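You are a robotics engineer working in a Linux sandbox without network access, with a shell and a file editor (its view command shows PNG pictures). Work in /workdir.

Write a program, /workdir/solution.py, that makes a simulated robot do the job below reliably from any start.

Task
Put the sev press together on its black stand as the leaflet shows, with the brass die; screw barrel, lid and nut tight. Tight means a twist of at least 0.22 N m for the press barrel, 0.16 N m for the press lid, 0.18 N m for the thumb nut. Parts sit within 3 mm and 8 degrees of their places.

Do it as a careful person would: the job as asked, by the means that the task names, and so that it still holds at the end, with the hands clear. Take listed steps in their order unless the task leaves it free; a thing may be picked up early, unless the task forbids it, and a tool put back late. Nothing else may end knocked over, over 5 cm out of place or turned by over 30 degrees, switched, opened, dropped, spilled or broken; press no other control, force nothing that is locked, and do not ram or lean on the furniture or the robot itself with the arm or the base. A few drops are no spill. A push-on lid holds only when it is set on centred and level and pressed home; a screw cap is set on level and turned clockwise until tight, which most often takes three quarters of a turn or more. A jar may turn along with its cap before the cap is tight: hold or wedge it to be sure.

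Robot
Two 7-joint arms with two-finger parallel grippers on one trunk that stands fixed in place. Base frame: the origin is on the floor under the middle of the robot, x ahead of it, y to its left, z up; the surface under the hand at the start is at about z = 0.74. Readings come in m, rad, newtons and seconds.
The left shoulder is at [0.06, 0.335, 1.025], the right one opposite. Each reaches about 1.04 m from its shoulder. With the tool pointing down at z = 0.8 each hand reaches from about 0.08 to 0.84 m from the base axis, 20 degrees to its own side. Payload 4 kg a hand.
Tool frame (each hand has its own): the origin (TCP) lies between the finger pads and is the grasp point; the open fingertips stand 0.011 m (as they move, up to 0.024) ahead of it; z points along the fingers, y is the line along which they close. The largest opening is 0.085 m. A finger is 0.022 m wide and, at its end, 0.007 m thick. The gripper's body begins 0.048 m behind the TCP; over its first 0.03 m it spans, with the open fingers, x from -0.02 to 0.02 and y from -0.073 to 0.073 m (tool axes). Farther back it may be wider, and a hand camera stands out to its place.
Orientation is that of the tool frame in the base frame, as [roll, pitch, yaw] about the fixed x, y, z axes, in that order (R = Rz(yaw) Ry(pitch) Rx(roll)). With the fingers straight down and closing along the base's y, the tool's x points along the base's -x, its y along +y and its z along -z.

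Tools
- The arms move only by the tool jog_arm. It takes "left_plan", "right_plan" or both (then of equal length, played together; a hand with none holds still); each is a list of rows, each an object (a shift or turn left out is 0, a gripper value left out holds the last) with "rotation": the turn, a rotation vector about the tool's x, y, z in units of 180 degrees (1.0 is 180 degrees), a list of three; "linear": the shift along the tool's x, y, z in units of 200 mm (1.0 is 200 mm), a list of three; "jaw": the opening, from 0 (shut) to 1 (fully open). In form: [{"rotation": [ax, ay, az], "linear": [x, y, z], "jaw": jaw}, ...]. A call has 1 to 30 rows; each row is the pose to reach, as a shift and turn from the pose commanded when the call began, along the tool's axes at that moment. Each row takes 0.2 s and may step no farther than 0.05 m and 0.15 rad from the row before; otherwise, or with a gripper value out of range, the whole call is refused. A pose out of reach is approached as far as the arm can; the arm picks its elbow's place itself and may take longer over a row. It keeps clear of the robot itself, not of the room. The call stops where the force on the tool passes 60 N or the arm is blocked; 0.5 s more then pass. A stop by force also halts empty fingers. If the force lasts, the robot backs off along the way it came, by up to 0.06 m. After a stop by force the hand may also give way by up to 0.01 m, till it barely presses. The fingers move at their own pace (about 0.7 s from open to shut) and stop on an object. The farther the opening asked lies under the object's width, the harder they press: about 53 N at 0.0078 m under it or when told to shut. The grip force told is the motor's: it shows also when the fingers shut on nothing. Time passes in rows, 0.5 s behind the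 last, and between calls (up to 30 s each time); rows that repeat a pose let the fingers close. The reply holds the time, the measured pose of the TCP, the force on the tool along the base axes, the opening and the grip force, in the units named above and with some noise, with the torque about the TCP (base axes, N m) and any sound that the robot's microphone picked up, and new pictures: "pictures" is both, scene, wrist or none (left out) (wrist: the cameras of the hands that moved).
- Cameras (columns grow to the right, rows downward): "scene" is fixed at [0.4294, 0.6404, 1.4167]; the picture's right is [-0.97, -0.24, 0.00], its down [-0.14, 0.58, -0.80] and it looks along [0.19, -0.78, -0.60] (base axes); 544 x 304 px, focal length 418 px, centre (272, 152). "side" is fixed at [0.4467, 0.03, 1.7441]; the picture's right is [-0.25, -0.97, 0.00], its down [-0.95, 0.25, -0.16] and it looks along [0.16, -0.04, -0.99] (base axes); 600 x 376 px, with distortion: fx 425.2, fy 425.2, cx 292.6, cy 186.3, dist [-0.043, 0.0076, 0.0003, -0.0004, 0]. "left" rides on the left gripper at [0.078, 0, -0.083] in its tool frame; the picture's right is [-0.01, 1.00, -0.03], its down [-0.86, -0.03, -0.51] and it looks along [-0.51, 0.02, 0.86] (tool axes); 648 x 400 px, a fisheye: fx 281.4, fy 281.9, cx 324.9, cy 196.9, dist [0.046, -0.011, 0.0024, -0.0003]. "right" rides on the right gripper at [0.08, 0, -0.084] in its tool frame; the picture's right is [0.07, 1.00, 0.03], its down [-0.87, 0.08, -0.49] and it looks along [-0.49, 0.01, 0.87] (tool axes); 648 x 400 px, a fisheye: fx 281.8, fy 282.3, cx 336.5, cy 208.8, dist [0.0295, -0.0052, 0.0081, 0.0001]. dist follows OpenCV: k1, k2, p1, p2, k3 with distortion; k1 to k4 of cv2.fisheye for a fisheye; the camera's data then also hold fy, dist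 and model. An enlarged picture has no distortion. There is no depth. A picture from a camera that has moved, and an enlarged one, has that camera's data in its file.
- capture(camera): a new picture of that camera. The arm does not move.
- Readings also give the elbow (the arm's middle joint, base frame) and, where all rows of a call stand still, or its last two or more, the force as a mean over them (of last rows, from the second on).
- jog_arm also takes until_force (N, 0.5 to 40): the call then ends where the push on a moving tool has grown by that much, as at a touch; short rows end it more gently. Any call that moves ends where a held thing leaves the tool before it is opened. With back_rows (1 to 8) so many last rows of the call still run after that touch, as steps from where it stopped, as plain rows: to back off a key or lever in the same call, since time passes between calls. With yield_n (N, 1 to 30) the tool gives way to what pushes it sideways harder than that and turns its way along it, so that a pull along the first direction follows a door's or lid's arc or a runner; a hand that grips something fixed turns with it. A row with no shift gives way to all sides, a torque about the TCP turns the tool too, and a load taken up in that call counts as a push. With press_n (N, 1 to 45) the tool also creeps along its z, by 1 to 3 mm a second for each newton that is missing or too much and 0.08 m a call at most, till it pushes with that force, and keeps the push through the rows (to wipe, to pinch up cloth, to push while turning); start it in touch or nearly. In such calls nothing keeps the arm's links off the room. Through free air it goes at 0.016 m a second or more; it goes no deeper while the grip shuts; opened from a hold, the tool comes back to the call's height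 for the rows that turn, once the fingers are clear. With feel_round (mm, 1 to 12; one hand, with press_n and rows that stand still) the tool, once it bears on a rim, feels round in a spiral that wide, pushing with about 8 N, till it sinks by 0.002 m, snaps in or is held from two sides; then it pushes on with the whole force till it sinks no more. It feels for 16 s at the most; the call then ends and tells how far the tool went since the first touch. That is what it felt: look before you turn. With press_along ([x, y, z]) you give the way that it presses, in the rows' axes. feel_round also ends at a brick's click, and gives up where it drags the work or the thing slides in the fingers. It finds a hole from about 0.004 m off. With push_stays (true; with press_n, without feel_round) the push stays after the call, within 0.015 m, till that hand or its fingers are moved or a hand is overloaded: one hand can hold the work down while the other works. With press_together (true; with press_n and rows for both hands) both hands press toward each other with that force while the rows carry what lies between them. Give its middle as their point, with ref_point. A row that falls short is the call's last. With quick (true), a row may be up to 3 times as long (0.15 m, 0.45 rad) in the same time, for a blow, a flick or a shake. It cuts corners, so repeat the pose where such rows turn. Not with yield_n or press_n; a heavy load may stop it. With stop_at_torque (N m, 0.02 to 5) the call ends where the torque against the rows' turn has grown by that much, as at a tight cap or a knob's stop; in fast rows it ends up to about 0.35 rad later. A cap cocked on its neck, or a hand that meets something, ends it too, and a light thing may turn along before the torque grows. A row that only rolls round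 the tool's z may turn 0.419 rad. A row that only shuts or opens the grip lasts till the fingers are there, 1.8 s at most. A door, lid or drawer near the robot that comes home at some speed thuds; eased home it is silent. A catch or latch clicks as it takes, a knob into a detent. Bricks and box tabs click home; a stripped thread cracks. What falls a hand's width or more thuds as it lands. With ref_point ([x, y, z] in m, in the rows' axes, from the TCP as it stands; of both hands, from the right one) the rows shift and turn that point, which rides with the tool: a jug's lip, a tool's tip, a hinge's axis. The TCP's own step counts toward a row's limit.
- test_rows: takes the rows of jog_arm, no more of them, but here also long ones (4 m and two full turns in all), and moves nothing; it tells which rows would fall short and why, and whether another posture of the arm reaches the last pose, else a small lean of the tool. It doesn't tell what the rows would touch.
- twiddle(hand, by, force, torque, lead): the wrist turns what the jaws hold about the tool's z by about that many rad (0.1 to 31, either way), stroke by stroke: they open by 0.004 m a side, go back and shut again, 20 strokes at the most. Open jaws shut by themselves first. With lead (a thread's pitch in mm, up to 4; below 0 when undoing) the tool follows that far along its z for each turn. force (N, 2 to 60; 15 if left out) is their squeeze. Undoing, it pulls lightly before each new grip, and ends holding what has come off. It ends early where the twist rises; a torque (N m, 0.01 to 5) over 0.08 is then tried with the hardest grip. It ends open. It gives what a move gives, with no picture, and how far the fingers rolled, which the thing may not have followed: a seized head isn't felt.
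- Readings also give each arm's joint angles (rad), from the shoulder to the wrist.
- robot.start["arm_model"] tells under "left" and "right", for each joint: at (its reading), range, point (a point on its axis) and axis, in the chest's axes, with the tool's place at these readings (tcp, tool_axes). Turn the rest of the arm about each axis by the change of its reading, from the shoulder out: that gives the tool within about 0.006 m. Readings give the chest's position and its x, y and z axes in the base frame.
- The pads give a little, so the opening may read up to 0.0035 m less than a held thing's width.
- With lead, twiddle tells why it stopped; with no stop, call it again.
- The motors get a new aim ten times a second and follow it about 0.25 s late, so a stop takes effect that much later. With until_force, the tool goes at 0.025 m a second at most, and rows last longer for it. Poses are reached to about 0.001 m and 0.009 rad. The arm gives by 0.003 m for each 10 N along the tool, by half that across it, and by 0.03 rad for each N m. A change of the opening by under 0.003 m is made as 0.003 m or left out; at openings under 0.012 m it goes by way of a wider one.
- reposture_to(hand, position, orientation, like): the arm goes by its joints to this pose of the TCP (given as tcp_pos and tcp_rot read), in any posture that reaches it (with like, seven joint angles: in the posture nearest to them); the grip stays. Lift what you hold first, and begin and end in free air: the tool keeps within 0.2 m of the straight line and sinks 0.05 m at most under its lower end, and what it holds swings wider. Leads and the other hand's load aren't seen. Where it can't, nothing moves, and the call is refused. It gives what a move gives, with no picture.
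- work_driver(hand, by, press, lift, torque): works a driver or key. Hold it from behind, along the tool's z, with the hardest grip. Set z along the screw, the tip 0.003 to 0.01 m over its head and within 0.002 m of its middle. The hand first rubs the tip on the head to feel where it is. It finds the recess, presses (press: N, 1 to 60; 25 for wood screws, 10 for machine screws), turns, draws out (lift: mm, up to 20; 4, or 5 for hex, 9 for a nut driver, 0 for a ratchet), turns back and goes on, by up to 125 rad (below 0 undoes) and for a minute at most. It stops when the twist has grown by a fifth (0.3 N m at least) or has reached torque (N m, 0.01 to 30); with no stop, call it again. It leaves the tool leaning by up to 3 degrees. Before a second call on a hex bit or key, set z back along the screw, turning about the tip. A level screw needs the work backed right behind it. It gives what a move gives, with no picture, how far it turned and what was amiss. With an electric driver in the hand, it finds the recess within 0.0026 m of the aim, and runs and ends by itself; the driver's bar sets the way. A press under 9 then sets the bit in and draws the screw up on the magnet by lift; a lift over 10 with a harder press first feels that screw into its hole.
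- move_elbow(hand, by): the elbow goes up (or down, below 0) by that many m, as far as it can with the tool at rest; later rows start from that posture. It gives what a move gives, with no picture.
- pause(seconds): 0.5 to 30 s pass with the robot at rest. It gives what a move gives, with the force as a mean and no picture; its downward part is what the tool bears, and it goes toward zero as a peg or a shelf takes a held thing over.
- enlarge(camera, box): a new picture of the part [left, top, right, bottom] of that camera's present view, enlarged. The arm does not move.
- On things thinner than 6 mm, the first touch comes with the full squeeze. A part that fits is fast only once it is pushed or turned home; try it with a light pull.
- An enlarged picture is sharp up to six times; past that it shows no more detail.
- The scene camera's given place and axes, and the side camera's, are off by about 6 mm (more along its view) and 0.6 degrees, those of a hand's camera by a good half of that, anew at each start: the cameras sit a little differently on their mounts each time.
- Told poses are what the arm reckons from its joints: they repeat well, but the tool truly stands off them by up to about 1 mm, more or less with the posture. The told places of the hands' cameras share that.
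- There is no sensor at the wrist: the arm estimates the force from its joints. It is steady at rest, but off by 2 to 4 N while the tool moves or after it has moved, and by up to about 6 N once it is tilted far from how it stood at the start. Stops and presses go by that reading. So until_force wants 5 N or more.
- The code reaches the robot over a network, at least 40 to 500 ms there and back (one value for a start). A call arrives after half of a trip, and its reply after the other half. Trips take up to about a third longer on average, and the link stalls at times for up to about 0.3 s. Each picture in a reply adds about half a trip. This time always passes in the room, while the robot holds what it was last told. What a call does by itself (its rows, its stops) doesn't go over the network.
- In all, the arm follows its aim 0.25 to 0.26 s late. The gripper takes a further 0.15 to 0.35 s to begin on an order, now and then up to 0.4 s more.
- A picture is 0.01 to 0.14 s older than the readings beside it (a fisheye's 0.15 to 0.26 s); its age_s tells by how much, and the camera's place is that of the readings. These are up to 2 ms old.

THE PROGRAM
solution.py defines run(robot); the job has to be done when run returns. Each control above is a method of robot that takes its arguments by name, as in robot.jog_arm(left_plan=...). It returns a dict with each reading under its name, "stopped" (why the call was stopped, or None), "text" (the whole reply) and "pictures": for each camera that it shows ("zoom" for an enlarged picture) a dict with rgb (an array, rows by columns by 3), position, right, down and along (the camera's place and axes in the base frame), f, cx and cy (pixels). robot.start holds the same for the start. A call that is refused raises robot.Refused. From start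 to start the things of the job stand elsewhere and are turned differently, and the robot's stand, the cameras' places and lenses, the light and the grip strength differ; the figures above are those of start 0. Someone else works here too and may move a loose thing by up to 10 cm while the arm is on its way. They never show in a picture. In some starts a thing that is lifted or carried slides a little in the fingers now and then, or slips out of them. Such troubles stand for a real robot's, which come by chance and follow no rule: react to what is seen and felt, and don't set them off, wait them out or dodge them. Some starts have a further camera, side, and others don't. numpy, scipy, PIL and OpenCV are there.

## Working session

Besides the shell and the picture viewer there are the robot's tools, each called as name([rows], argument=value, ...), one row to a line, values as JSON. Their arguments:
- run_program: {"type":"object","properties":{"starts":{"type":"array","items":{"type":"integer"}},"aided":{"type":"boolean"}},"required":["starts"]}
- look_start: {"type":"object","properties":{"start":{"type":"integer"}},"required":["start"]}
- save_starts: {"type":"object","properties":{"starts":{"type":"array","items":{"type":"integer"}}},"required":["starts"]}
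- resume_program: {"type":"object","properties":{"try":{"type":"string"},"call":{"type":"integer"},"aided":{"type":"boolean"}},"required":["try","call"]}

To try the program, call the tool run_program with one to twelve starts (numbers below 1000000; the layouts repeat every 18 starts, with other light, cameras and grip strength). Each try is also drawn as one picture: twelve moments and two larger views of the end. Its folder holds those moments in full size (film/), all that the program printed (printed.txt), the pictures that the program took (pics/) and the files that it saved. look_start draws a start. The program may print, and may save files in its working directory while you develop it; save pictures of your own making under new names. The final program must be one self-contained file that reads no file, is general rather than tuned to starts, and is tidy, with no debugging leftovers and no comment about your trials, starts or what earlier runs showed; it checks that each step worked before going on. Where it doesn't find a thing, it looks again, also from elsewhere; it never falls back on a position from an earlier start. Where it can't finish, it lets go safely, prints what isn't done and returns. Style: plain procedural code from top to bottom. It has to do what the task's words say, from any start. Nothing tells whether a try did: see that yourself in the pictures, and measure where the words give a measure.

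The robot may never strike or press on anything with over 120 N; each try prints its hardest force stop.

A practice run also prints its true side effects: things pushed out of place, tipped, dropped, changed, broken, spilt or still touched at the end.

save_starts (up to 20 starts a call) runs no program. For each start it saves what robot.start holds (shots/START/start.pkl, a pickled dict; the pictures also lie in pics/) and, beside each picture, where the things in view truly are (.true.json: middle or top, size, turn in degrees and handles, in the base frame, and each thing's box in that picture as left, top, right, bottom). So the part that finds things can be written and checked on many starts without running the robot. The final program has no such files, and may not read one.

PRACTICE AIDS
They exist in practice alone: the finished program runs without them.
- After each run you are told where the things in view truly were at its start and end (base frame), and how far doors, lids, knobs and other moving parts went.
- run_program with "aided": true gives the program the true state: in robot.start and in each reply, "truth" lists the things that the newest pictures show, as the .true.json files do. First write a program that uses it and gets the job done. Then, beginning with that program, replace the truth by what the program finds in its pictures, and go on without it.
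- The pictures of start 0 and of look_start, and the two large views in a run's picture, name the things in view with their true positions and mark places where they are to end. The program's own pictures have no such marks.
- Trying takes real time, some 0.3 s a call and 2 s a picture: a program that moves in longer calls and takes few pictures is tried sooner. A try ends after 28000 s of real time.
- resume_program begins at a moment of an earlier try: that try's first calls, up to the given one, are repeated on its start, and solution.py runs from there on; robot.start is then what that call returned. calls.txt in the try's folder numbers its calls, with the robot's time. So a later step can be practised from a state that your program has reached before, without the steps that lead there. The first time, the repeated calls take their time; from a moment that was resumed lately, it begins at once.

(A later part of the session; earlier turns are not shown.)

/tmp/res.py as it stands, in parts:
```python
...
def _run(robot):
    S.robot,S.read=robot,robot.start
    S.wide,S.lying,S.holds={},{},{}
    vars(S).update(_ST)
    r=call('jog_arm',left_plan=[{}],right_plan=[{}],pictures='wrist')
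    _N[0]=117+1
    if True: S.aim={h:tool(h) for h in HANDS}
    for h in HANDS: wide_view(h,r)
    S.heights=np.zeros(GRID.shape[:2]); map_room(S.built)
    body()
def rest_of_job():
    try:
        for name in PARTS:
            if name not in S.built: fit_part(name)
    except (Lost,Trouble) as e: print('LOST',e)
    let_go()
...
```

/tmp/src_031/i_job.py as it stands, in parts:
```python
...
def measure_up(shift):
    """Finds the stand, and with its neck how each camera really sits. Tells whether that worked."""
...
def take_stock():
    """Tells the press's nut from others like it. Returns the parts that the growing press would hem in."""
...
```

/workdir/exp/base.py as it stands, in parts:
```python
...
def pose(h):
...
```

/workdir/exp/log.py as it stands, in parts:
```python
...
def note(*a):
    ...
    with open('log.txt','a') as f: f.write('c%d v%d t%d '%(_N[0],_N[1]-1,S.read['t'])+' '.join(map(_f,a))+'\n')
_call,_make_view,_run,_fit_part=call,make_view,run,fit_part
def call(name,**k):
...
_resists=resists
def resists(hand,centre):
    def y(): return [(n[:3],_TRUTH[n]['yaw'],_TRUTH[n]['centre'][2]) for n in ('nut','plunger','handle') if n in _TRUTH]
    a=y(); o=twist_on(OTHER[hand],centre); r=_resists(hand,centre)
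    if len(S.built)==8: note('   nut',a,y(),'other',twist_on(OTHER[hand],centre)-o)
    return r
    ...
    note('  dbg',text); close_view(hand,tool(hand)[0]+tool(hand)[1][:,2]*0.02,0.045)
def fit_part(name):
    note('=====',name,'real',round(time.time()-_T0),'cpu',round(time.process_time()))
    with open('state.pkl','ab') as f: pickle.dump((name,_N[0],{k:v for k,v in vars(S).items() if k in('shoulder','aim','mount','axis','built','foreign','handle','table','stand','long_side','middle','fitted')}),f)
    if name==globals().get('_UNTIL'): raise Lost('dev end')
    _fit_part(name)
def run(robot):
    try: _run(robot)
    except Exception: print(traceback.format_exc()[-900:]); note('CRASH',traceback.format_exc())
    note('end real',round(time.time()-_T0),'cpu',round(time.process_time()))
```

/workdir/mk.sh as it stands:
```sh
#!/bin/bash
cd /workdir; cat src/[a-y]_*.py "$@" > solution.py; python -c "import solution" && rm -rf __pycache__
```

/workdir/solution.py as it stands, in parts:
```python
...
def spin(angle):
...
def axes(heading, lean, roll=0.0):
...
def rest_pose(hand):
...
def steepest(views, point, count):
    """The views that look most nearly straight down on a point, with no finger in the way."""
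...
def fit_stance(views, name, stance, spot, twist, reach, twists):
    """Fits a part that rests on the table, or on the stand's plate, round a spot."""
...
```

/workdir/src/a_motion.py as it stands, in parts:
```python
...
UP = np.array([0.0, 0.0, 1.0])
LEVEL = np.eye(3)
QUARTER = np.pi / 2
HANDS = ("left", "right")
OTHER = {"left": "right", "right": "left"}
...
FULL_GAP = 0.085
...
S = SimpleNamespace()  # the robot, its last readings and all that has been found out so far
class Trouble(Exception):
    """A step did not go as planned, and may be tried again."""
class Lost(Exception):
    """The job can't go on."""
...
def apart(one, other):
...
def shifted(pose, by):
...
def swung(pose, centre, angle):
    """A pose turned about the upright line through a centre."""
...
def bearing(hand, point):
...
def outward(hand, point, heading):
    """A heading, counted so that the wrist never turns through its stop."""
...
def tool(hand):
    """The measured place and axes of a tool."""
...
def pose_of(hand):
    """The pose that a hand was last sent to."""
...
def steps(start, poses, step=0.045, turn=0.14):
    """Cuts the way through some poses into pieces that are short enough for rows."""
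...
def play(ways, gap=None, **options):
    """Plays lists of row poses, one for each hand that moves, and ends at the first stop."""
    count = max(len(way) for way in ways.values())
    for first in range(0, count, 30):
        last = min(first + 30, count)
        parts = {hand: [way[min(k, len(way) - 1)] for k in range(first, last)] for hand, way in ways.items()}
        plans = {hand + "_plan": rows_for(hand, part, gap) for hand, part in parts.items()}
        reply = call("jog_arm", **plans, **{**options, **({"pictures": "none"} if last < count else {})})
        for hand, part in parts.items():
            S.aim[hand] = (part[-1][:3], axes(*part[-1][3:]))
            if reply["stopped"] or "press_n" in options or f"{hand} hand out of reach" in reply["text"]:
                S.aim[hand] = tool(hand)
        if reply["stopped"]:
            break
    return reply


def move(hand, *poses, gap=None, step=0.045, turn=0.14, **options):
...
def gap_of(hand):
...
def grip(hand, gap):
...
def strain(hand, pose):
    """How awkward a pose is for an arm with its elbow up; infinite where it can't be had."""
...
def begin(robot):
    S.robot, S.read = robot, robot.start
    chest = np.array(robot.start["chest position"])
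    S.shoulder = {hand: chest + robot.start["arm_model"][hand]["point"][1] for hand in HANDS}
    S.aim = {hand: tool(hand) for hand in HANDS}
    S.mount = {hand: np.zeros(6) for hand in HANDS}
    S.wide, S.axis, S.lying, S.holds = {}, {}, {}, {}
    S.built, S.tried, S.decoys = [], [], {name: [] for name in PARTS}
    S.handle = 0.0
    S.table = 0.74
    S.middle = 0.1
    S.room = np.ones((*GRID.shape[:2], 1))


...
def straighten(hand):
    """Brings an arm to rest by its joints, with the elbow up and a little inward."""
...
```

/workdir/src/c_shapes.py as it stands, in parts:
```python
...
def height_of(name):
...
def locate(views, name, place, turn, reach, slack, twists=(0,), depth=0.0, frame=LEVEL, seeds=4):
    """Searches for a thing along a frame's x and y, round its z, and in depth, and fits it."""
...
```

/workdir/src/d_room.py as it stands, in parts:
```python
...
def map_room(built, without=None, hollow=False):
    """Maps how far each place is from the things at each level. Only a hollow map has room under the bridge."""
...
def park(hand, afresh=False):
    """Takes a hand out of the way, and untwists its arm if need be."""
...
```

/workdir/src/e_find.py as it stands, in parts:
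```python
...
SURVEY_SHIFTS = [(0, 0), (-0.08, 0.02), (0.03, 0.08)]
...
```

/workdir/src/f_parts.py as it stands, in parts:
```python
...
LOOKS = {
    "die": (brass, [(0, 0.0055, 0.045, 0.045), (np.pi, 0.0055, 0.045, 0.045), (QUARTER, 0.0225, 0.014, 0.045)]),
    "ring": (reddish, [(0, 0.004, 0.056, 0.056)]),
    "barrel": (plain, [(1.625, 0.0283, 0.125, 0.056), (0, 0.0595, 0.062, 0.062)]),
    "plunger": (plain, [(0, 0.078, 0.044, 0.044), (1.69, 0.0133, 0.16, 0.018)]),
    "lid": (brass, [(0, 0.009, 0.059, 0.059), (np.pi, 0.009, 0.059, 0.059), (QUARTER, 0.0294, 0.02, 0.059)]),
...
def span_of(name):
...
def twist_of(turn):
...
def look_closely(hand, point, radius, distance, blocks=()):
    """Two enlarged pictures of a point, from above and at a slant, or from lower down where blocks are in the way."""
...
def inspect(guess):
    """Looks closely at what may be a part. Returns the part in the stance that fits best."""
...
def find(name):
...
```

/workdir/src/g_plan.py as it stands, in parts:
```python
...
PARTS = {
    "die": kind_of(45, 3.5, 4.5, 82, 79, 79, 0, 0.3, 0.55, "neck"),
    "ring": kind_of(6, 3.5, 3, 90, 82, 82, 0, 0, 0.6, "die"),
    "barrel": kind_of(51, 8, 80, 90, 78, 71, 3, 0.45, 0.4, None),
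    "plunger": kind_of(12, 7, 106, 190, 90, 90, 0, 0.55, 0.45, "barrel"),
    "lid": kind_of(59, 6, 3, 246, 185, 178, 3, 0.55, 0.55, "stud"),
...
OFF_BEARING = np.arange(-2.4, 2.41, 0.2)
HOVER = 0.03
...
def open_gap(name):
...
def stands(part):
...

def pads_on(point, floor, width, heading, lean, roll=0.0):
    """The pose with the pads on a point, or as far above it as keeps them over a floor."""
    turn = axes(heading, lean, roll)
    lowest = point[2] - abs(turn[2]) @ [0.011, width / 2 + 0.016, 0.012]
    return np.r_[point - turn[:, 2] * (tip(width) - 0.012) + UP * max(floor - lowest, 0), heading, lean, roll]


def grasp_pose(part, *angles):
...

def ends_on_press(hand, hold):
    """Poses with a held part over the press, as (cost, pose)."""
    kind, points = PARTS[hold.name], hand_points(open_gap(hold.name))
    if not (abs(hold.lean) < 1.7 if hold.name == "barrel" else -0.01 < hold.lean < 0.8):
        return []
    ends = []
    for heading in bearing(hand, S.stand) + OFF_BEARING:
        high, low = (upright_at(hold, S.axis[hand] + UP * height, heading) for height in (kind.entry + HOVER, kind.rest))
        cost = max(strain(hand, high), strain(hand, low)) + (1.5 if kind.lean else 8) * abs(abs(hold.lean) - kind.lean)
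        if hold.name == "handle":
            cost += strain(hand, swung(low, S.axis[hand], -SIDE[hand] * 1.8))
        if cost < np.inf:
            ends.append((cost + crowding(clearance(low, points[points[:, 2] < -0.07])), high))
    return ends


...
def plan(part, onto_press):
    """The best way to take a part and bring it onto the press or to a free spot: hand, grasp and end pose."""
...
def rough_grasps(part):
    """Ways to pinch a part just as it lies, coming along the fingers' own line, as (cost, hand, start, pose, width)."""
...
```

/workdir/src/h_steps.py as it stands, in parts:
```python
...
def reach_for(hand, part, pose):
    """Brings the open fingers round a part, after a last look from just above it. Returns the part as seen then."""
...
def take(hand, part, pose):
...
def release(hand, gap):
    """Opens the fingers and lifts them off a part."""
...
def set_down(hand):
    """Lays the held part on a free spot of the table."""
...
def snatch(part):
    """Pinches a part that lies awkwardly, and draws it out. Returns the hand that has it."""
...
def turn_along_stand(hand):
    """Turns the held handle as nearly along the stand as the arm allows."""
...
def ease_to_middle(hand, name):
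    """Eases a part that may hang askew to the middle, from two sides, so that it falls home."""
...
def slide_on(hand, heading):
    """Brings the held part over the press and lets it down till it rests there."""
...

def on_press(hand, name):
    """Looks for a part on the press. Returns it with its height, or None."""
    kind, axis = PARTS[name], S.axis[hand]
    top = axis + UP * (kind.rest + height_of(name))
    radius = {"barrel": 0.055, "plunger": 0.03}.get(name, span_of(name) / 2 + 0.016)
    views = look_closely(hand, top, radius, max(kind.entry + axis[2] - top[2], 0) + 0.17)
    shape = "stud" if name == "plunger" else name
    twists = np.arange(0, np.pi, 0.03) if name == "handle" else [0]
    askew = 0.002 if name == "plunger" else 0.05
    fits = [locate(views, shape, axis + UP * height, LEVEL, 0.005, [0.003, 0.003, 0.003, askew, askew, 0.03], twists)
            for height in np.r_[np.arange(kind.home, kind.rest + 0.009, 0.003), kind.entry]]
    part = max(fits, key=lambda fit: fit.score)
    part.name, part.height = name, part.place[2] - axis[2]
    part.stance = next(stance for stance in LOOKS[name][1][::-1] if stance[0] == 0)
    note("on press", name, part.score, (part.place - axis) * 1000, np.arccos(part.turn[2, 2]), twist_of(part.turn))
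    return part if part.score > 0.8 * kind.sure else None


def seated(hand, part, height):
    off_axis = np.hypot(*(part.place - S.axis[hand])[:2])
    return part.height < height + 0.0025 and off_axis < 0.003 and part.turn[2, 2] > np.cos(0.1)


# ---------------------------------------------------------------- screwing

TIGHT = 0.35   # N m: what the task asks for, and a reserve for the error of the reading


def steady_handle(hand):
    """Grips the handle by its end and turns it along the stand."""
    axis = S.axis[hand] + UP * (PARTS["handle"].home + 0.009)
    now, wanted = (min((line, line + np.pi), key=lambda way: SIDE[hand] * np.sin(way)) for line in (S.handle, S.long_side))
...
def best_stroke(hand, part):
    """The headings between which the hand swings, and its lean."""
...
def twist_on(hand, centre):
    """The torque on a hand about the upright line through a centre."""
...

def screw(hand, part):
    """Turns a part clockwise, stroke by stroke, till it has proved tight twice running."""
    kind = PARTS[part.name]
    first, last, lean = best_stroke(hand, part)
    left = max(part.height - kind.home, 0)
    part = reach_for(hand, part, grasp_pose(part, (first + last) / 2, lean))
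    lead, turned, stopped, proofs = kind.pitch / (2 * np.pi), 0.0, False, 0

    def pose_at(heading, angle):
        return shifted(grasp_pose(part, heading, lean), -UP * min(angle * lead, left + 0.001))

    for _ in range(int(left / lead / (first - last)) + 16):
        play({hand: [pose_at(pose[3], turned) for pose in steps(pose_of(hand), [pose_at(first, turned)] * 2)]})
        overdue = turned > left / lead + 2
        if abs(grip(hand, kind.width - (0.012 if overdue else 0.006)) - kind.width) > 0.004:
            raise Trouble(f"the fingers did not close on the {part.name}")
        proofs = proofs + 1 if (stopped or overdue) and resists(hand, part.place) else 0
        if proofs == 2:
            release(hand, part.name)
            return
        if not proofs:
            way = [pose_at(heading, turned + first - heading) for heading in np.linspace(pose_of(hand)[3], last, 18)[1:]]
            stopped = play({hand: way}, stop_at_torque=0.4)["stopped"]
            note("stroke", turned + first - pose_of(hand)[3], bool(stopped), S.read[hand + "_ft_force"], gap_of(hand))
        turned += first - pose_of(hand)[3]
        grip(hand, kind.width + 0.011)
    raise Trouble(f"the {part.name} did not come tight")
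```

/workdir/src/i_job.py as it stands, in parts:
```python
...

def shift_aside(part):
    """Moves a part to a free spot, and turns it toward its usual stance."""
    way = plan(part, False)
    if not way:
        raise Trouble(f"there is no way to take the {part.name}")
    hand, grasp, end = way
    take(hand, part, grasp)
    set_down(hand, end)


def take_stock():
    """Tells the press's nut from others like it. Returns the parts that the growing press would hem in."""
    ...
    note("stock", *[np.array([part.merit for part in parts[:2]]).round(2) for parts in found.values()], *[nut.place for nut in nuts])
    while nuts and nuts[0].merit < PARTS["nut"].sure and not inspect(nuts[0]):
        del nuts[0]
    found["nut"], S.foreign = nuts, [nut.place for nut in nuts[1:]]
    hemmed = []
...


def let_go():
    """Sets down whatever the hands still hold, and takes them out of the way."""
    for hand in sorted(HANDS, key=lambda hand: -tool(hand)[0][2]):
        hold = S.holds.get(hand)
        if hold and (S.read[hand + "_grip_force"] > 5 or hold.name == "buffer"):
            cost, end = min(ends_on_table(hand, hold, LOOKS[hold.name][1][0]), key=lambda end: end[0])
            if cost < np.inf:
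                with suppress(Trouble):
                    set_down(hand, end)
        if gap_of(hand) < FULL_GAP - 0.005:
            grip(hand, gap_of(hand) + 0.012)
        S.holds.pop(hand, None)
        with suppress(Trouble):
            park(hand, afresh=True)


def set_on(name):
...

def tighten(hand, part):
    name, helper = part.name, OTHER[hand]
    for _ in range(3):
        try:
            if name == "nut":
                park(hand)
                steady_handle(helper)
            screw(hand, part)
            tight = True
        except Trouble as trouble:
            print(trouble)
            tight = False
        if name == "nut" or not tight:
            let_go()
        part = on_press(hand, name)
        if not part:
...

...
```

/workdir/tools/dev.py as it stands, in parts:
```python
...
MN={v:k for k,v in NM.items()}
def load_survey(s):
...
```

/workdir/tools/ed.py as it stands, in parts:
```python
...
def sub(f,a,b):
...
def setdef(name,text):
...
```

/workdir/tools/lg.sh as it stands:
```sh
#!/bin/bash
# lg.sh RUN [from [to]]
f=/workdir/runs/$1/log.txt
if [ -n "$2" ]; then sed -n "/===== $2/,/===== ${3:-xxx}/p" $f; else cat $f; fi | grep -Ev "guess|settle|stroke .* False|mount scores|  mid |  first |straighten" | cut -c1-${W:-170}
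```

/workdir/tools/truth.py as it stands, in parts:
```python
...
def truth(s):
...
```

View /tmp/o.png

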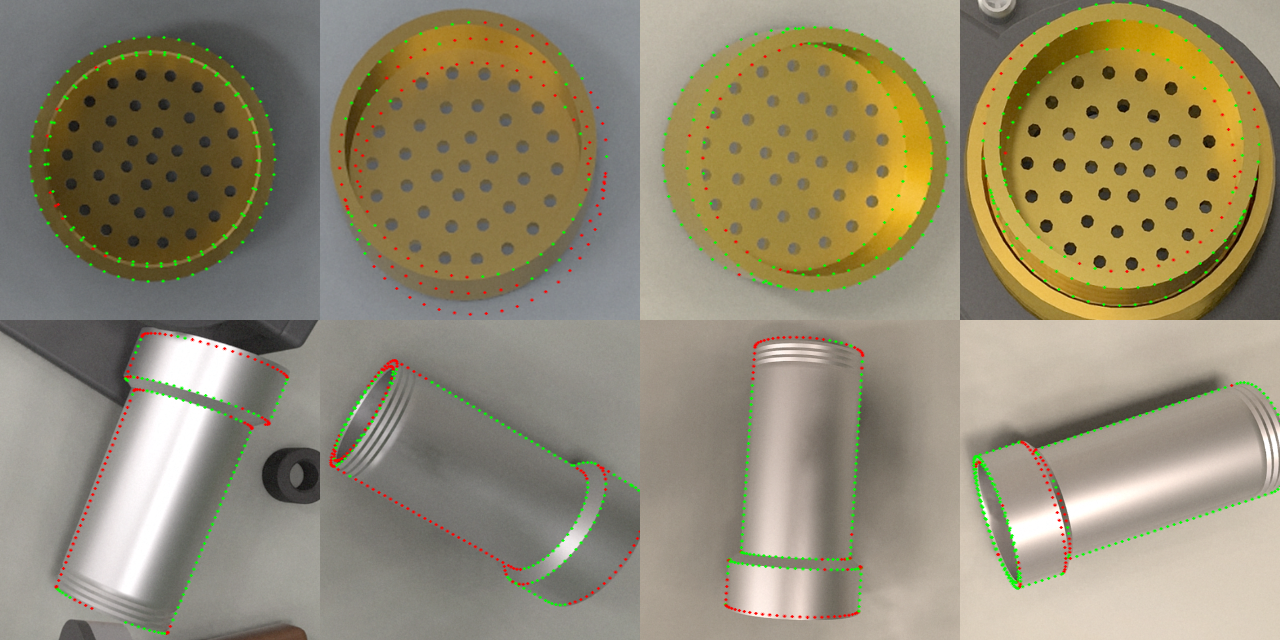

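```bash
cd /workdir && cat > /tmp/e3.py <<'EOF'
exec(open('/workdir/tools/ed.py').read())
sub('a','''        if reply["stopped"]:
            break
    return reply
''','''        if "left the tool" in str(reply["stopped"]):
            S.holds.clear()
            raise Trouble("a part has slipped out of the fingers")
        if reply["stopped"]:
            break
    return reply
''')
setdef('on_press','''
def on_press(hand, name):
    """Looks for a part on the press. Returns it with its height, or None."""
    kind, axis = PARTS[name], S.axis[hand]
    top = axis + UP * (kind.rest + height_of(name))
    radius = {"barrel": 0.055, "plunger": 0.03}.get(name, span_of(name) / 2 + 0.016)
    park(OTHER[hand])
    views = look_closely(hand, top, radius, max(kind.entry + axis[2] - top[2], 0) + 0.17)
    shape, askew, caught = ("stud", 0.002, []) if name == "plunger" else (name, 0.05, [kind.entry])
    twists = np.arange(0, np.pi, 0.03) if name == "handle" else [0]
    fits = [locate(views, shape, axis + UP * height, LEVEL, 0.005, [0.003, 0.003, 0.003, askew, askew, 0.03], twists)
            for height in np.r_[kind.home:kind.rest + (0.021 if name == "handle" else 0.009):0.003, caught]]
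    part = max(fits, key=lambda fit: fit.score)
    part.name, part.floor, part.height = name, part.place[2], part.place[2] - axis[2]
    part.stance = next(stance for stance in LOOKS[name][1][::-1] if stance[0] == 0)
    note("on press", name, part.score, (part.place - axis) * 1000, np.arccos(part.turn[2, 2]), twist_of(part.turn))
    if part.score < (0.6 if name in ("barrel", "washer") else kind.sure):
        return None
    if name == "handle":
        S.handle = twist_of(part.turn) + QUARTER
    return part
''')
setdef('seated','''
def seated(hand, part, height):
    return part and part.height < height + 0.0025 and apart(part.place, S.axis[hand]) < 0.003 and part.turn[2, 2] > np.cos(0.1)


def eased_on_press(hand, name):
    """A part as it sits on the press, eased to the middle if need be, or None."""
    part = on_press(hand, name)
    if name in ("die", "ring", "plunger") and not seated(hand, part, PARTS[name].rest):
        ease_to_middle(hand, name)
        part = on_press(hand, name)
    return part
''')
setdef('resists','''
def resists(hand, part, enough):
    """Tries to turn a freshly gripped part in small steps, over which the torque reading hardly drifts."""
    def twist():
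        own, other = (twist_on(which, part.place) for which in (hand, OTHER[hand]))
        return (own - other) / 2 if part.name == "nut" else own   # the other hand holds against the nut

    twists = [twist()]
    while len(twists) < 8 and min(twists[-2:]) < twists[0] + enough:
        move(hand, swung(pose_of(hand), part.place, -0.018))
        twists.append(twist())
    note("twists", np.array(twists) - twists[0], S.read[hand + "_grip_force"])
    return min(twists[-2:]) > twists[0] + enough
''')
setdef('screw','''
def screw(hand, part):
    """Turns a part clockwise, stroke by stroke, till it has proved tight twice running."""
    name, kind = part.name, PARTS[part.name]
    first, last, lean = best_stroke(hand, part)
    left = max((kind.rest if part.height > kind.rest - 0.0025 else part.height) - kind.home, 0)
    part = reach_for(hand, part, grasp_pose(part, (first + last) / 2, lean))
    lead, turned, stopped, proofs = kind.pitch / (2 * np.pi), 0.0, False, 0

    def pose_at(heading, angle):
        return shifted(grasp_pose(part, heading, lean), -UP * min(angle * lead, left + 0.001))

    for _ in range(int(left / lead / (first - last)) + 18):
        play({hand: [pose_at(pose[3], turned) for pose in steps(pose_of(hand), [pose_at(first, turned)] * 2)]})
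        overdue = turned - left / lead
        trying = stopped or overdue > 2
        if abs(grip(hand, kind.width - (0.012 if trying else 0.006)) - kind.width) > 0.004:
            raise Trouble(f"the fingers did not close on the {name}")
        if name == "nut" and gap_of(OTHER[hand]) < 0.0175:
            raise Trouble("the handle has slipped out of the fingers")
        proofs = proofs + 1 if trying and resists(hand, part, TIGHT[name] + (0.08 if overdue > 14 else 0.14)) else 0
        if proofs == 2:
            release(hand, open_gap(name))
            return
        if not proofs:
            way = [pose_at(heading, turned + first - heading) for heading in np.linspace(pose_of(hand)[3], last, 18)[1:]]
            stopped = play({hand: way}, stop_at_torque=0.4)["stopped"]
            note("stroke", turned + first - pose_of(hand)[3], bool(stopped), S.read[hand + "_ft_force"], gap_of(hand))
        turned += first - pose_of(hand)[3]
        grip(hand, kind.width + 0.011)
    raise Trouble(f"the {name} did not come tight")
''')
sub('h','''TIGHT = 0.35   # N m: what the task asks for, and a reserve for the error of the reading''','''TIGHT = {"barrel": 0.22, "lid": 0.16, "nut": 0.18}   # N m''')
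setdef('shift_aside','''
def shift_aside(part):
    """Moves a part to a free spot, and turns it toward its usual stance."""
    way = plan(part, False) if lies_well(part) else None
    if way:
        take(way[0], part, way[1])
    set_down(way[0] if way else snatch(part))
''')
sub('g','''def pads_on(''','''def lies_well(part):
    return part.stance in LOOKS[part.name][1] and part.floor == S.table


def pads_on(''')
sub('i','''not inspect(nuts[0]):''','''inspect(nuts[0]).score < PARTS["nut"].sure:''')
sub('i','''found["nut"], S.foreign = nuts''','''found["nut"], S.decoys["nut"] = nuts''')
setdef('let_go','''
def let_go():
    """Sets down whatever a hand still holds, and takes both out of the way."""
    for hand in list(S.holds):
        with suppress(Trouble, S.robot.Refused):
            set_down(hand)
    S.holds.clear()
    for hand in sorted(HANDS, key=lambda hand: -tool(hand)[0][2]):
        if gap_of(hand) < FULL_GAP - 0.005:
            grip(hand, gap_of(hand) + 0.022)
        for _ in range(3):
            with suppress(Trouble, S.robot.Refused):
                S.aim[hand] = tool(hand)
                park(hand, afresh=True)
                break
''')
setdef('set_on','''
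def set_on(hand, part, grasp, heading):
    """Takes a part and sets it on the press. Returns it as it sits there."""
    name = part.name
    take(hand, part, grasp)
    slide_on(hand, heading)
    if name == "handle":
        turn_along_stand(hand)
        S.handle = pose_of(hand)[3]
    release(hand, open_gap(name))
    map_room(S.built + [name], part)
    part = eased_on_press(hand, name)
    if not part:
        raise Trouble(f"the {name} did not stay on the press")
    return part


def fetch(name, disturbed):
    """Finds a part and brings it to the press. Returns the hand, and the part as it sits there."""
    for _ in range(5):
        part = find(name)
        way = plan(part, True) if lies_well(part) and (stands(part) or name == "barrel") else None
        if way:
            break
        shift_aside(part)
    else:
        raise Lost(f"the {name} won't lie so that it can be set on")
    hand, grasp, end = way
    for last in S.built[-1:] * disturbed:
        if last not in TIGHT and not any(seated(which, on_press(which, last), PARTS[last].rest) for which in (hand, OTHER[hand])):
            S.built.pop()
            raise Trouble(f"the {last} has been knocked out of its place")
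        park(OTHER[hand])
    return hand, set_on(hand, part, grasp, end[3])


def set_anew(hand, part):
    """Lifts a part that has caught on the press, and sets it on again."""
    headings = bearing(hand, S.stand) + OFF_BEARING
    if part.name == "handle":
        headings = outward(hand, S.stand, S.handle + np.array([0, np.pi]))
    grasp = min((grasp_pose(part, heading, PARTS[part.name].lean) for heading in headings),
                key=lambda pose: strain(hand, shifted(pose, UP * (PARTS[part.name].entry + HOVER - part.height))))
    return set_on(hand, part, grasp, grasp[3])
''')
setdef('tighten','''
def tighten(hand, part):
    """Screws a part tight. Returns it as it sits then."""
    name = part.name
    if name == "nut":
        park(hand)
        steady_handle(OTHER[hand])
    screw(hand, part)
    if name == "nut":
        let_go()
    part = on_press(hand, name)
    if not seated(hand, part, PARTS[name].home):
        raise Trouble(f"the {name} is not screwed home")
    return part
''')
setdef('fit_part','''
def fit_part(name, disturbed):
    """Fits a part. After a mishap, it may be on the press already."""
    part = None
    if disturbed:
        hand = HANDS[S.mishaps % 2] if name != "nut" else "left"
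        map_room(S.built + [name])
        part = eased_on_press(hand, name)
    if not part:
        hand, part = fetch(name, disturbed)
    if not seated(hand, part, PARTS[name].rest):
        part = set_anew(hand, part)
    if not seated(hand, part, PARTS[name].rest):
        raise Trouble(f"the {name} does not sit in its place")
    S.fitted = tighten(hand, part) if name in TIGHT else part
    S.built.append(name)
''')
setdef('run','''
def run(robot):
    begin(robot)
    disturbed = False
    try:
        for hand in HANDS:
            straighten(hand)
        if not any(measure_up(shift) for shift in SURVEY_SHIFTS):
            raise Lost("the stand is nowhere to be seen")
        hemmed = take_stock()
        while len(S.built) < len(PARTS):
            try:
                if hemmed:
                    shift_aside(find(hemmed.pop()))
                else:
                    fit_part(list(PARTS)[len(S.built)], disturbed)
                disturbed = False
            except (Trouble, robot.Refused) as trouble:
                note("TROUBLE", trouble)
                S.mishaps += 1
                if S.mishaps > 16:
                    raise
                print(f"{trouble}; trying again")
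                let_go()
                disturbed = True
        print("The press is together, with barrel, lid and nut tight.")
    except (Lost, Trouble, robot.Refused) as reason:
        print(f"Not done: {', '.join(name for name in PARTS if name not in S.built)} ({reason}).")
    let_go()
''')
sub('a','''    S.handle = 0.0
''','''    S.mishaps = 0
    S.handle = 0.0
''')
sub('/workdir/exp/log.py',"'foreign'","'decoys'")
sub('/workdir/exp/log.py',"def fit_part(name):","def fit_part(name,d):")
sub('/workdir/exp/log.py',"    _fit_part(name)","    _fit_part(name,d)")
EOF
python /tmp/e3.py; ./mk.sh exp/log.py; grep -h "plan nut\|plan handle\|stroke \[" runs/031_start[04]/log.txt runs/029_start17/log.txt | cut -c1-150; tools/lg.sh 031_start0 handle | cut -c1-150
```

```text
c169 v76 t370 stroke [-2.21 0.44 -1.56 0.5]
c305 v111 t629 stroke [-2.27 1.41 -0.59 0.5]
c458 v154 t915 plan handle True right 0.7766 [0.6731 -0.2091 0.7678 0.4338 0.4 0] [0.6882 -0.0575 1.044 -0.3891 0.4003 0] 0.029
c535 v186 t1052 plan nut True left 0.6193 [0.64 0.06 0.77 -1.45 0.5 0] [0.6877 -0.0572 1.044 -0.5586 0.5003 0] 0.022
c574 v192 t1111 stroke [-0.98 -0.36 -1.56 0.65]
c168 v76 t356 stroke [-2.27 1.65 -0.35 0.5]
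c318 v111 t634 stroke [-2.28 1.65 -0.35 0.5]
c446 v151 t882 plan handle True right 2.395 [0.7559 -0.181 0.7604 -0.7444 0.6 0] [0.6222 0.0989 1.038 -0.3507 0.5997 0] 0.0028
c537 v183 t1031 plan nut True left 0.2725 [0.7075 0.2214 0.7624 -0.5647 0.5 0] [0.6228 0.0953 1.04 -0.3891 0.4998 0] 0.022
c575 v189 t1088 stroke [-1.78 -0.19 -2.19 0.5]
c142 v76 t384 stroke [-2.22 0.67 -1.33 0.5]
c270 v111 t688 stroke [-2.24 0.67 -1.33 0.5]
c373 v140 t932 plan handle True left 3.13 [0.4064 0.1094 0.7621 -0.1438 0.1 0] [0.6602 0.1315 1.038 0.4736 0.1 0] 0.003
c456 v172 t1102 plan nut True left 0.6031 [0.5434 0.0316 0.7636 -0.5628 0.3 0] [0.6582 0.1331 1.04 -0.3264 0.2999 0] 0.0224
c490 v178 t1166 stroke [-1.69 -0.13 -1.93 0.5]
c430 v130 t845 ===== handle real 1058 cpu 164
c438 v139 t873    true handle [0.676, -0.208, 0.749] 0 25
c440 v140 t875 inspect handle [0.1263 0.1475] 1.571 [0.8456 0.3972 0.7505] 2.427
c444 v142 t881 inspect handle [0.1068 0.1266] 1.571 [0.8485 0.4004 0.7506] 2.42
c448 v144 t887 inspect handle [0.0778 0.2156] 1.571 [0.8536 0.4143 0.7507] -1.793
c458 v154 t915 inspect handle [0.8144 0.5049] 0 [0.6771 -0.2072 0.7485] 2.005
c458 v154 t915 plan handle True right 0.7766 [0.6731 -0.2091 0.7678 0.4338 0.4 0] [0.6882 -0.0575 1.044 -0.3891 0.4003 0] 0.029
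c462 v155 t921 last look handle 0.7769 [-1.082 -0.3826 -0.1217]
c468 v156 t928 load handle 0.6994 0.6963 0.022 31.2
c471 v157 t933    true handle [0.643, -0.07, 1.026] 0 -22
c471 v157 t933 aim stud 0.7555 [-0.7958 0.6478 -0.0068]
c473 v158 t935    true handle [0.691, -0.061, 1.025] 0 -22
c473 v158 t935 load handle 0.8556 0.8609 0.022 31.3
c473 v158 t935   change [0.0546 -0.2979 -0.2466] 0.0043
c476 v158 t941 down handle 0 0.2301 True [0.0, 0.5, 1.5]
c477 v158 t943 square 0.2286 None
c478 v158 t945 square 0.2239 None
c483 v158 t956 elbow right 0.0827 [0.316, -0.3391, 1.359]
c484 v158 t958 elbow now 0.022 [0.2898, -0.2841, 1.3738] [-0.4342 0.4337 0.7703]
c486 v159 t959    true handle [0.691, -0.06, 0.964] 0 82
c488 v160 t962 on press handle 0.7581 [-0.54 0.18 215.7] 0.0048 3.006
c488 v160 t962 ===== washer real 1179 cpu 183
c496 v169 t990    true washer [0.813, 0.058, 0.755] 0 -103
c498 v170 t993 rest 0.5489
c498 v170 t993 inspect washer [0.7489 0.5327] 0 [0.8145 0.0584 0.7542] 2.696
c498 v170 t993 plan washer True left 0.3677 [0.8094 0.0603 0.7739 -0.352 0.5 0] [0.6876 -0.0571 1.036 -0.5586 0.4999 0] 0.0221
c502 v171 t999 last look washer 0.8778 [-1.39 -0.13 0.09]
c509 v172 t1007    true washer [0.813, 0.058, 0.755] 0 -102
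c509 v172 t1007 load washer 0.8959 0.7741 0.0236 15.8
c512 v173 t1012    true washer [0.669, -0.016, 1.019] 0 -114
c512 v173 t1012 aim stud 0.6137 [-0.5582 0.309 -0.0012]
c514 v174 t1014    true washer [0.69, -0.06, 1.019] 0 -114
c514 v174 t1014 load washer 0.858 0.8581 0.0236 16.2
c514 v174 t1014   change [1.79 -0.11 -1.02] 0.0003
c519 v174 t1021 down washer 0 0.24 False [-0.9, -0.3, 3.4]
c523 v175 t1025    true washer [0.691, -0.059, 0.974] 0 -113
c525 v176 t1027 on press washer 0.7308 [-0.77 0.45 233.2] 0.0522 -0.0009
c525 v176 t1027 ===== nut real 1246 cpu 191
c533 v185 t1050    true nut [0.64, 0.054, 0.746] 0 -4
c535 v186 t1052 inspect nut [0.7886 0.2245] 0 [0.6412 0.0537 0.7461] -0
c535 v186 t1052 plan nut True left 0.6193 [0.64 0.06 0.77 -1.45 0.5 0] [0.6877 -0.0572 1.044 -0.5586 0.5003 0] 0.022
c539 v186 t1059 elbow left 0.0947 [0.4118, 0.3511, 1.255]
c540 v186 t1061 elbow now 0.0452 [0.3989, 0.3031, 1.2719] [-1.51 -0.87 1.35]
c541 v187 t1061 last look nut 0.7699 [-0.7595 -0.1571 -0.0428]
c548 v188 t1068 load nut 0.814 0.7686 0.0276 30
c551 v189 t1074    true nut [0.669, -0.016, 1.023] 0 48
c551 v189 t1074 aim stud 0.6604 [-0.4989 0.4093 -0.0083]
c553 v190 t1076    true nut [0.691, -0.06, 1.024] 0 47
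c553 v190 t1076 load nut 0.6861 0.6772 0.0276 30.1
c553 v190 t1076   change [0.1097 -0.0689 -0.1697] 0.0029
c556 v190 t1081 down nut 0 0.2425 False [-2.0, 0.6, 3.7]
c560 v191 t1085    true nut [0.692, -0.059, 0.988] 0 47
c562 v192 t1087 on press nut 0.6036 [0.11 0.85 243.4] 0.0209 0
c565 v192 t1096 elbow right 0.1035 [0.2508, -0.4649, 1.3751]
c566 v192 t1098 elbow now 0.0508 [0.252, -0.4121, 1.3901] [-0.734 0.0174 0.1977]
c567 v192 t1100 elbow right 0.0707 [0.3709, -0.441, 1.286]
c568 v192 t1101 elbow now 0.0509 [0.3708, -0.4209, 1.293] [-0.3453 0.0585 0.2965]
c574 v192 t1111 stroke [-0.98 -0.36 -1.56 0.65]
c577 v193 t1117 last look nut 0.5831 [-0.0238 -0.0619 -0.0547]
c597 v193 t1157 stroke 3.867 True [-2.2, 0.7, 1.1] 0.0276
c607 v193 t1167 twists [0 0.0685 0.1015 0.0279 -0.1822 -0.0595 -0.093 -0.1327] 30.4
c607 v193 t1167    nut [('nut', -175.0, 0.988), ('plu', 77.0, 0.908), ('han', 83.0, 0.964)] [('nut', 179.0, 0.988), ('plu', 75.0, 0.908), ('han', 83.0
c724 v193 t1456 stroke 38.77 True [-2.1, -0.5, 1.7] 0.0276
c729 v193 t1461 twists [0 0.4235 0.4742] 25.9
c729 v193 t1461    nut [('nut', -3.0, 0.981), ('plu', 73.0, 0.908), ('han', 83.0, 0.964)] [('nut', -5.0, 0.981), ('plu', 73.0, 0.908), ('han', 82.0, 0
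c735 v193 t1468 twists [0 0.2621 0.4645 0.4626] 26
c735 v193 t1468    nut [('nut', -4.0, 0.981), ('plu', 73.0, 0.908), ('han', 83.0, 0.964)] [('nut', -6.0, 0.981), ('plu', 73.0, 0.908), ('han', 82.0, 0
c745 v194 t1498    true nut [0.692, -0.06, 0.981] 0 -6
c747 v195 t1500 on press nut 0.6515 [0.08 0.27 235.8] 0.02 -0
c752 v195 t1512 end real 2460 cpu 200
```

```bash
cd /workdir && cat > /tmp/e4.py <<'EOF'
exec(open('/workdir/tools/ed.py').read())
sub('i','''HANDS[S.mishaps % 2] if name != "nut" else "left"''','''HANDS[S.mishaps % 2]''')
sub('/workdir/exp/log.py','''def resists(hand,centre):
''','''def resists(hand,part,e):
    centre=part.place
''')
sub('/workdir/exp/log.py','_resists(hand,centre)','_resists(hand,part,e)')
sub('/workdir/tools/res.py','''    vars(S).update(_ST)''','''    S.tried,S.mishaps,S.decoys=[],0,{{n:[] for n in PARTS}}
    vars(S).update(_ST)''')
sub('/workdir/tools/res.py','''        for name in PARTS:
            if name not in S.built: fit_part(name)
''','''        assemble([],disturbed)
''')
sub('/workdir/tools/res.py','def rest_of_job():','def rest_of_job(disturbed=False):')
setdef('run','''
def assemble(hemmed, disturbed=False):
    """Moves the hemmed parts out, then fits all in their order. After a mishap it takes up the work again."""
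    while len(S.built) < len(PARTS):
        try:
            if hemmed:
                shift_aside(find(hemmed.pop()))
            else:
                fit_part(list(PARTS)[len(S.built)], disturbed)
            disturbed = False
        except (Trouble, S.robot.Refused) as trouble:
            note("TROUBLE", trouble)
            S.mishaps += 1
            if S.mishaps > 16:
                raise
            print(f"{trouble}; trying again")
            let_go()
            disturbed = True


def run(robot):
    begin(robot)
    try:
        for hand in HANDS:
            straighten(hand)
        if not any(measure_up(shift) for shift in SURVEY_SHIFTS):
            raise Lost("the stand is nowhere to be seen")
        assemble(take_stock())
        print("The press is together, with barrel, lid and nut tight.")
    except (Lost, Trouble, robot.Refused) as reason:
        print(f"Not done: {', '.join(name for name in PARTS if name not in S.built)} ({reason}).")
    let_go()
''')
EOF
python /tmp/e4.py; ./mk.sh exp/log.py; python -m pyflakes solution.py 2>/dev/null | head
cat > /tmp/t9.py <<'EOF'
exec(open('tools/dev.py').read())
def can_follow(*a): return True
def park(h,afresh=False): pass
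last=[None]
def note(*a): last[0]=a
S.tried=[]; S.holds={}; S.middle=.1
for s in map(int,sys.argv[1:]):
    vs=load_survey(s); T=truth(s); S.stand=np.r_[S.stand[:2],S.table]; S.axis={h:S.stand for h in HANDS}; S.middle=S.stand[1]
    S.aim={h:(rest_pose(h)[:3],axes(*rest_pose(h)[3:])) for h in HANDS}
    P={}
    for n in PARTS:
        if MN[n] not in T: continue
        C=np.array(T[MN[n]]['centre']); st=LOOKS[n][1][0]
        P[n]=fit_stance(steepest(vs,C,4),n,st,np.r_[C[:2],S.table],np.arange(0,6.28,.06))
        if n=='washer': P[n].turn=spin(np.radians(T['steel washer']['yaw']+90))
    out=[]; t0=time.time()
    for i,n in enumerate(PARTS):
        if n not in P: continue
        S.built=list(PARTS)[:i]; S.lying={k:P[k] for k in('barrel','plunger') if k not in S.built and k in P}
        for onto in (True,False):
            w=plan(P[n],onto); tag='' if onto else 'S'
            out.append(f"{n[:3]} "+(f"{tag}{w[0][0]} c{last[0][4]:.1f} h{w[1][3]:.1f} l{w[1][4]:.2f}>l{w[2][4]:.2f}"+f" {last[0][7]*1e3:.0f}" if w else 'NONE!!'))
        g=rough_grasps(P[n]); out.append('rough %d'%len(g)+(' %.1f w%.0f l%.1f'%(g[0][0],g[0][4]*1e3,g[0][3][4]) if g else '')+'\n')
    print(s,' | '.join(out),round(time.time()-t0),flush=True)
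EOF
python /tmp/t9.py 2
```

```text
2 die r c0.2 h0.0 l0.30>l0.30 29 | die Sr c0.5 h0.2 l0.10>l0.10 30 | rough 53 1.6 w45 l0.2
 | rin l c0.2 h-0.0 l-0.00>l0.00 34 | rin Sl c0.3 h-0.0 l-0.00>l0.00 31 | rough 85 1.7 w52 l0.0
 | bar NONE!! | bar Sl c0.8 h-0.1 l0.30>l0.30 34 | rough 3 1.9 w61 l0.2
 | plu r c0.4 h0.6 l0.40>l0.40 84 | plu Sr c0.4 h0.0 l-0.00>l0.01 115 | rough 126 1.3 w42 l0.0
 | lid r c0.6 h0.4 l0.30>l0.30 41 | lid Sr c0.4 h0.4 l-0.00>l0.00 45 | rough 146 2.0 w58 l0.0
 | buf l c0.7 h-1.3 l0.40>l0.40 30 | buf Sr c0.4 h0.5 l-0.00>l-0.00 62 | rough 198 0.9 w25 l0.0
 | han r c1.5 h1.9 l0.50>l0.50 21 | han Sr c1.0 h-1.2 l-0.50>l-0.50 23 | rough 14 1.7 w22 l0.4
 | was r c0.3 h0.9 l0.40>l0.40 25 | was Sr c0.4 h0.9 l-0.00>l0.00 21 | rough 82 0.8 w22 l0.2
 | nut l c0.6 h-0.8 l0.30>l0.30 31 | nut Sl c0.5 h-0.6 l-0.00>l0.00 49 | rough 204 1.1 w26 l0.0
 21
```

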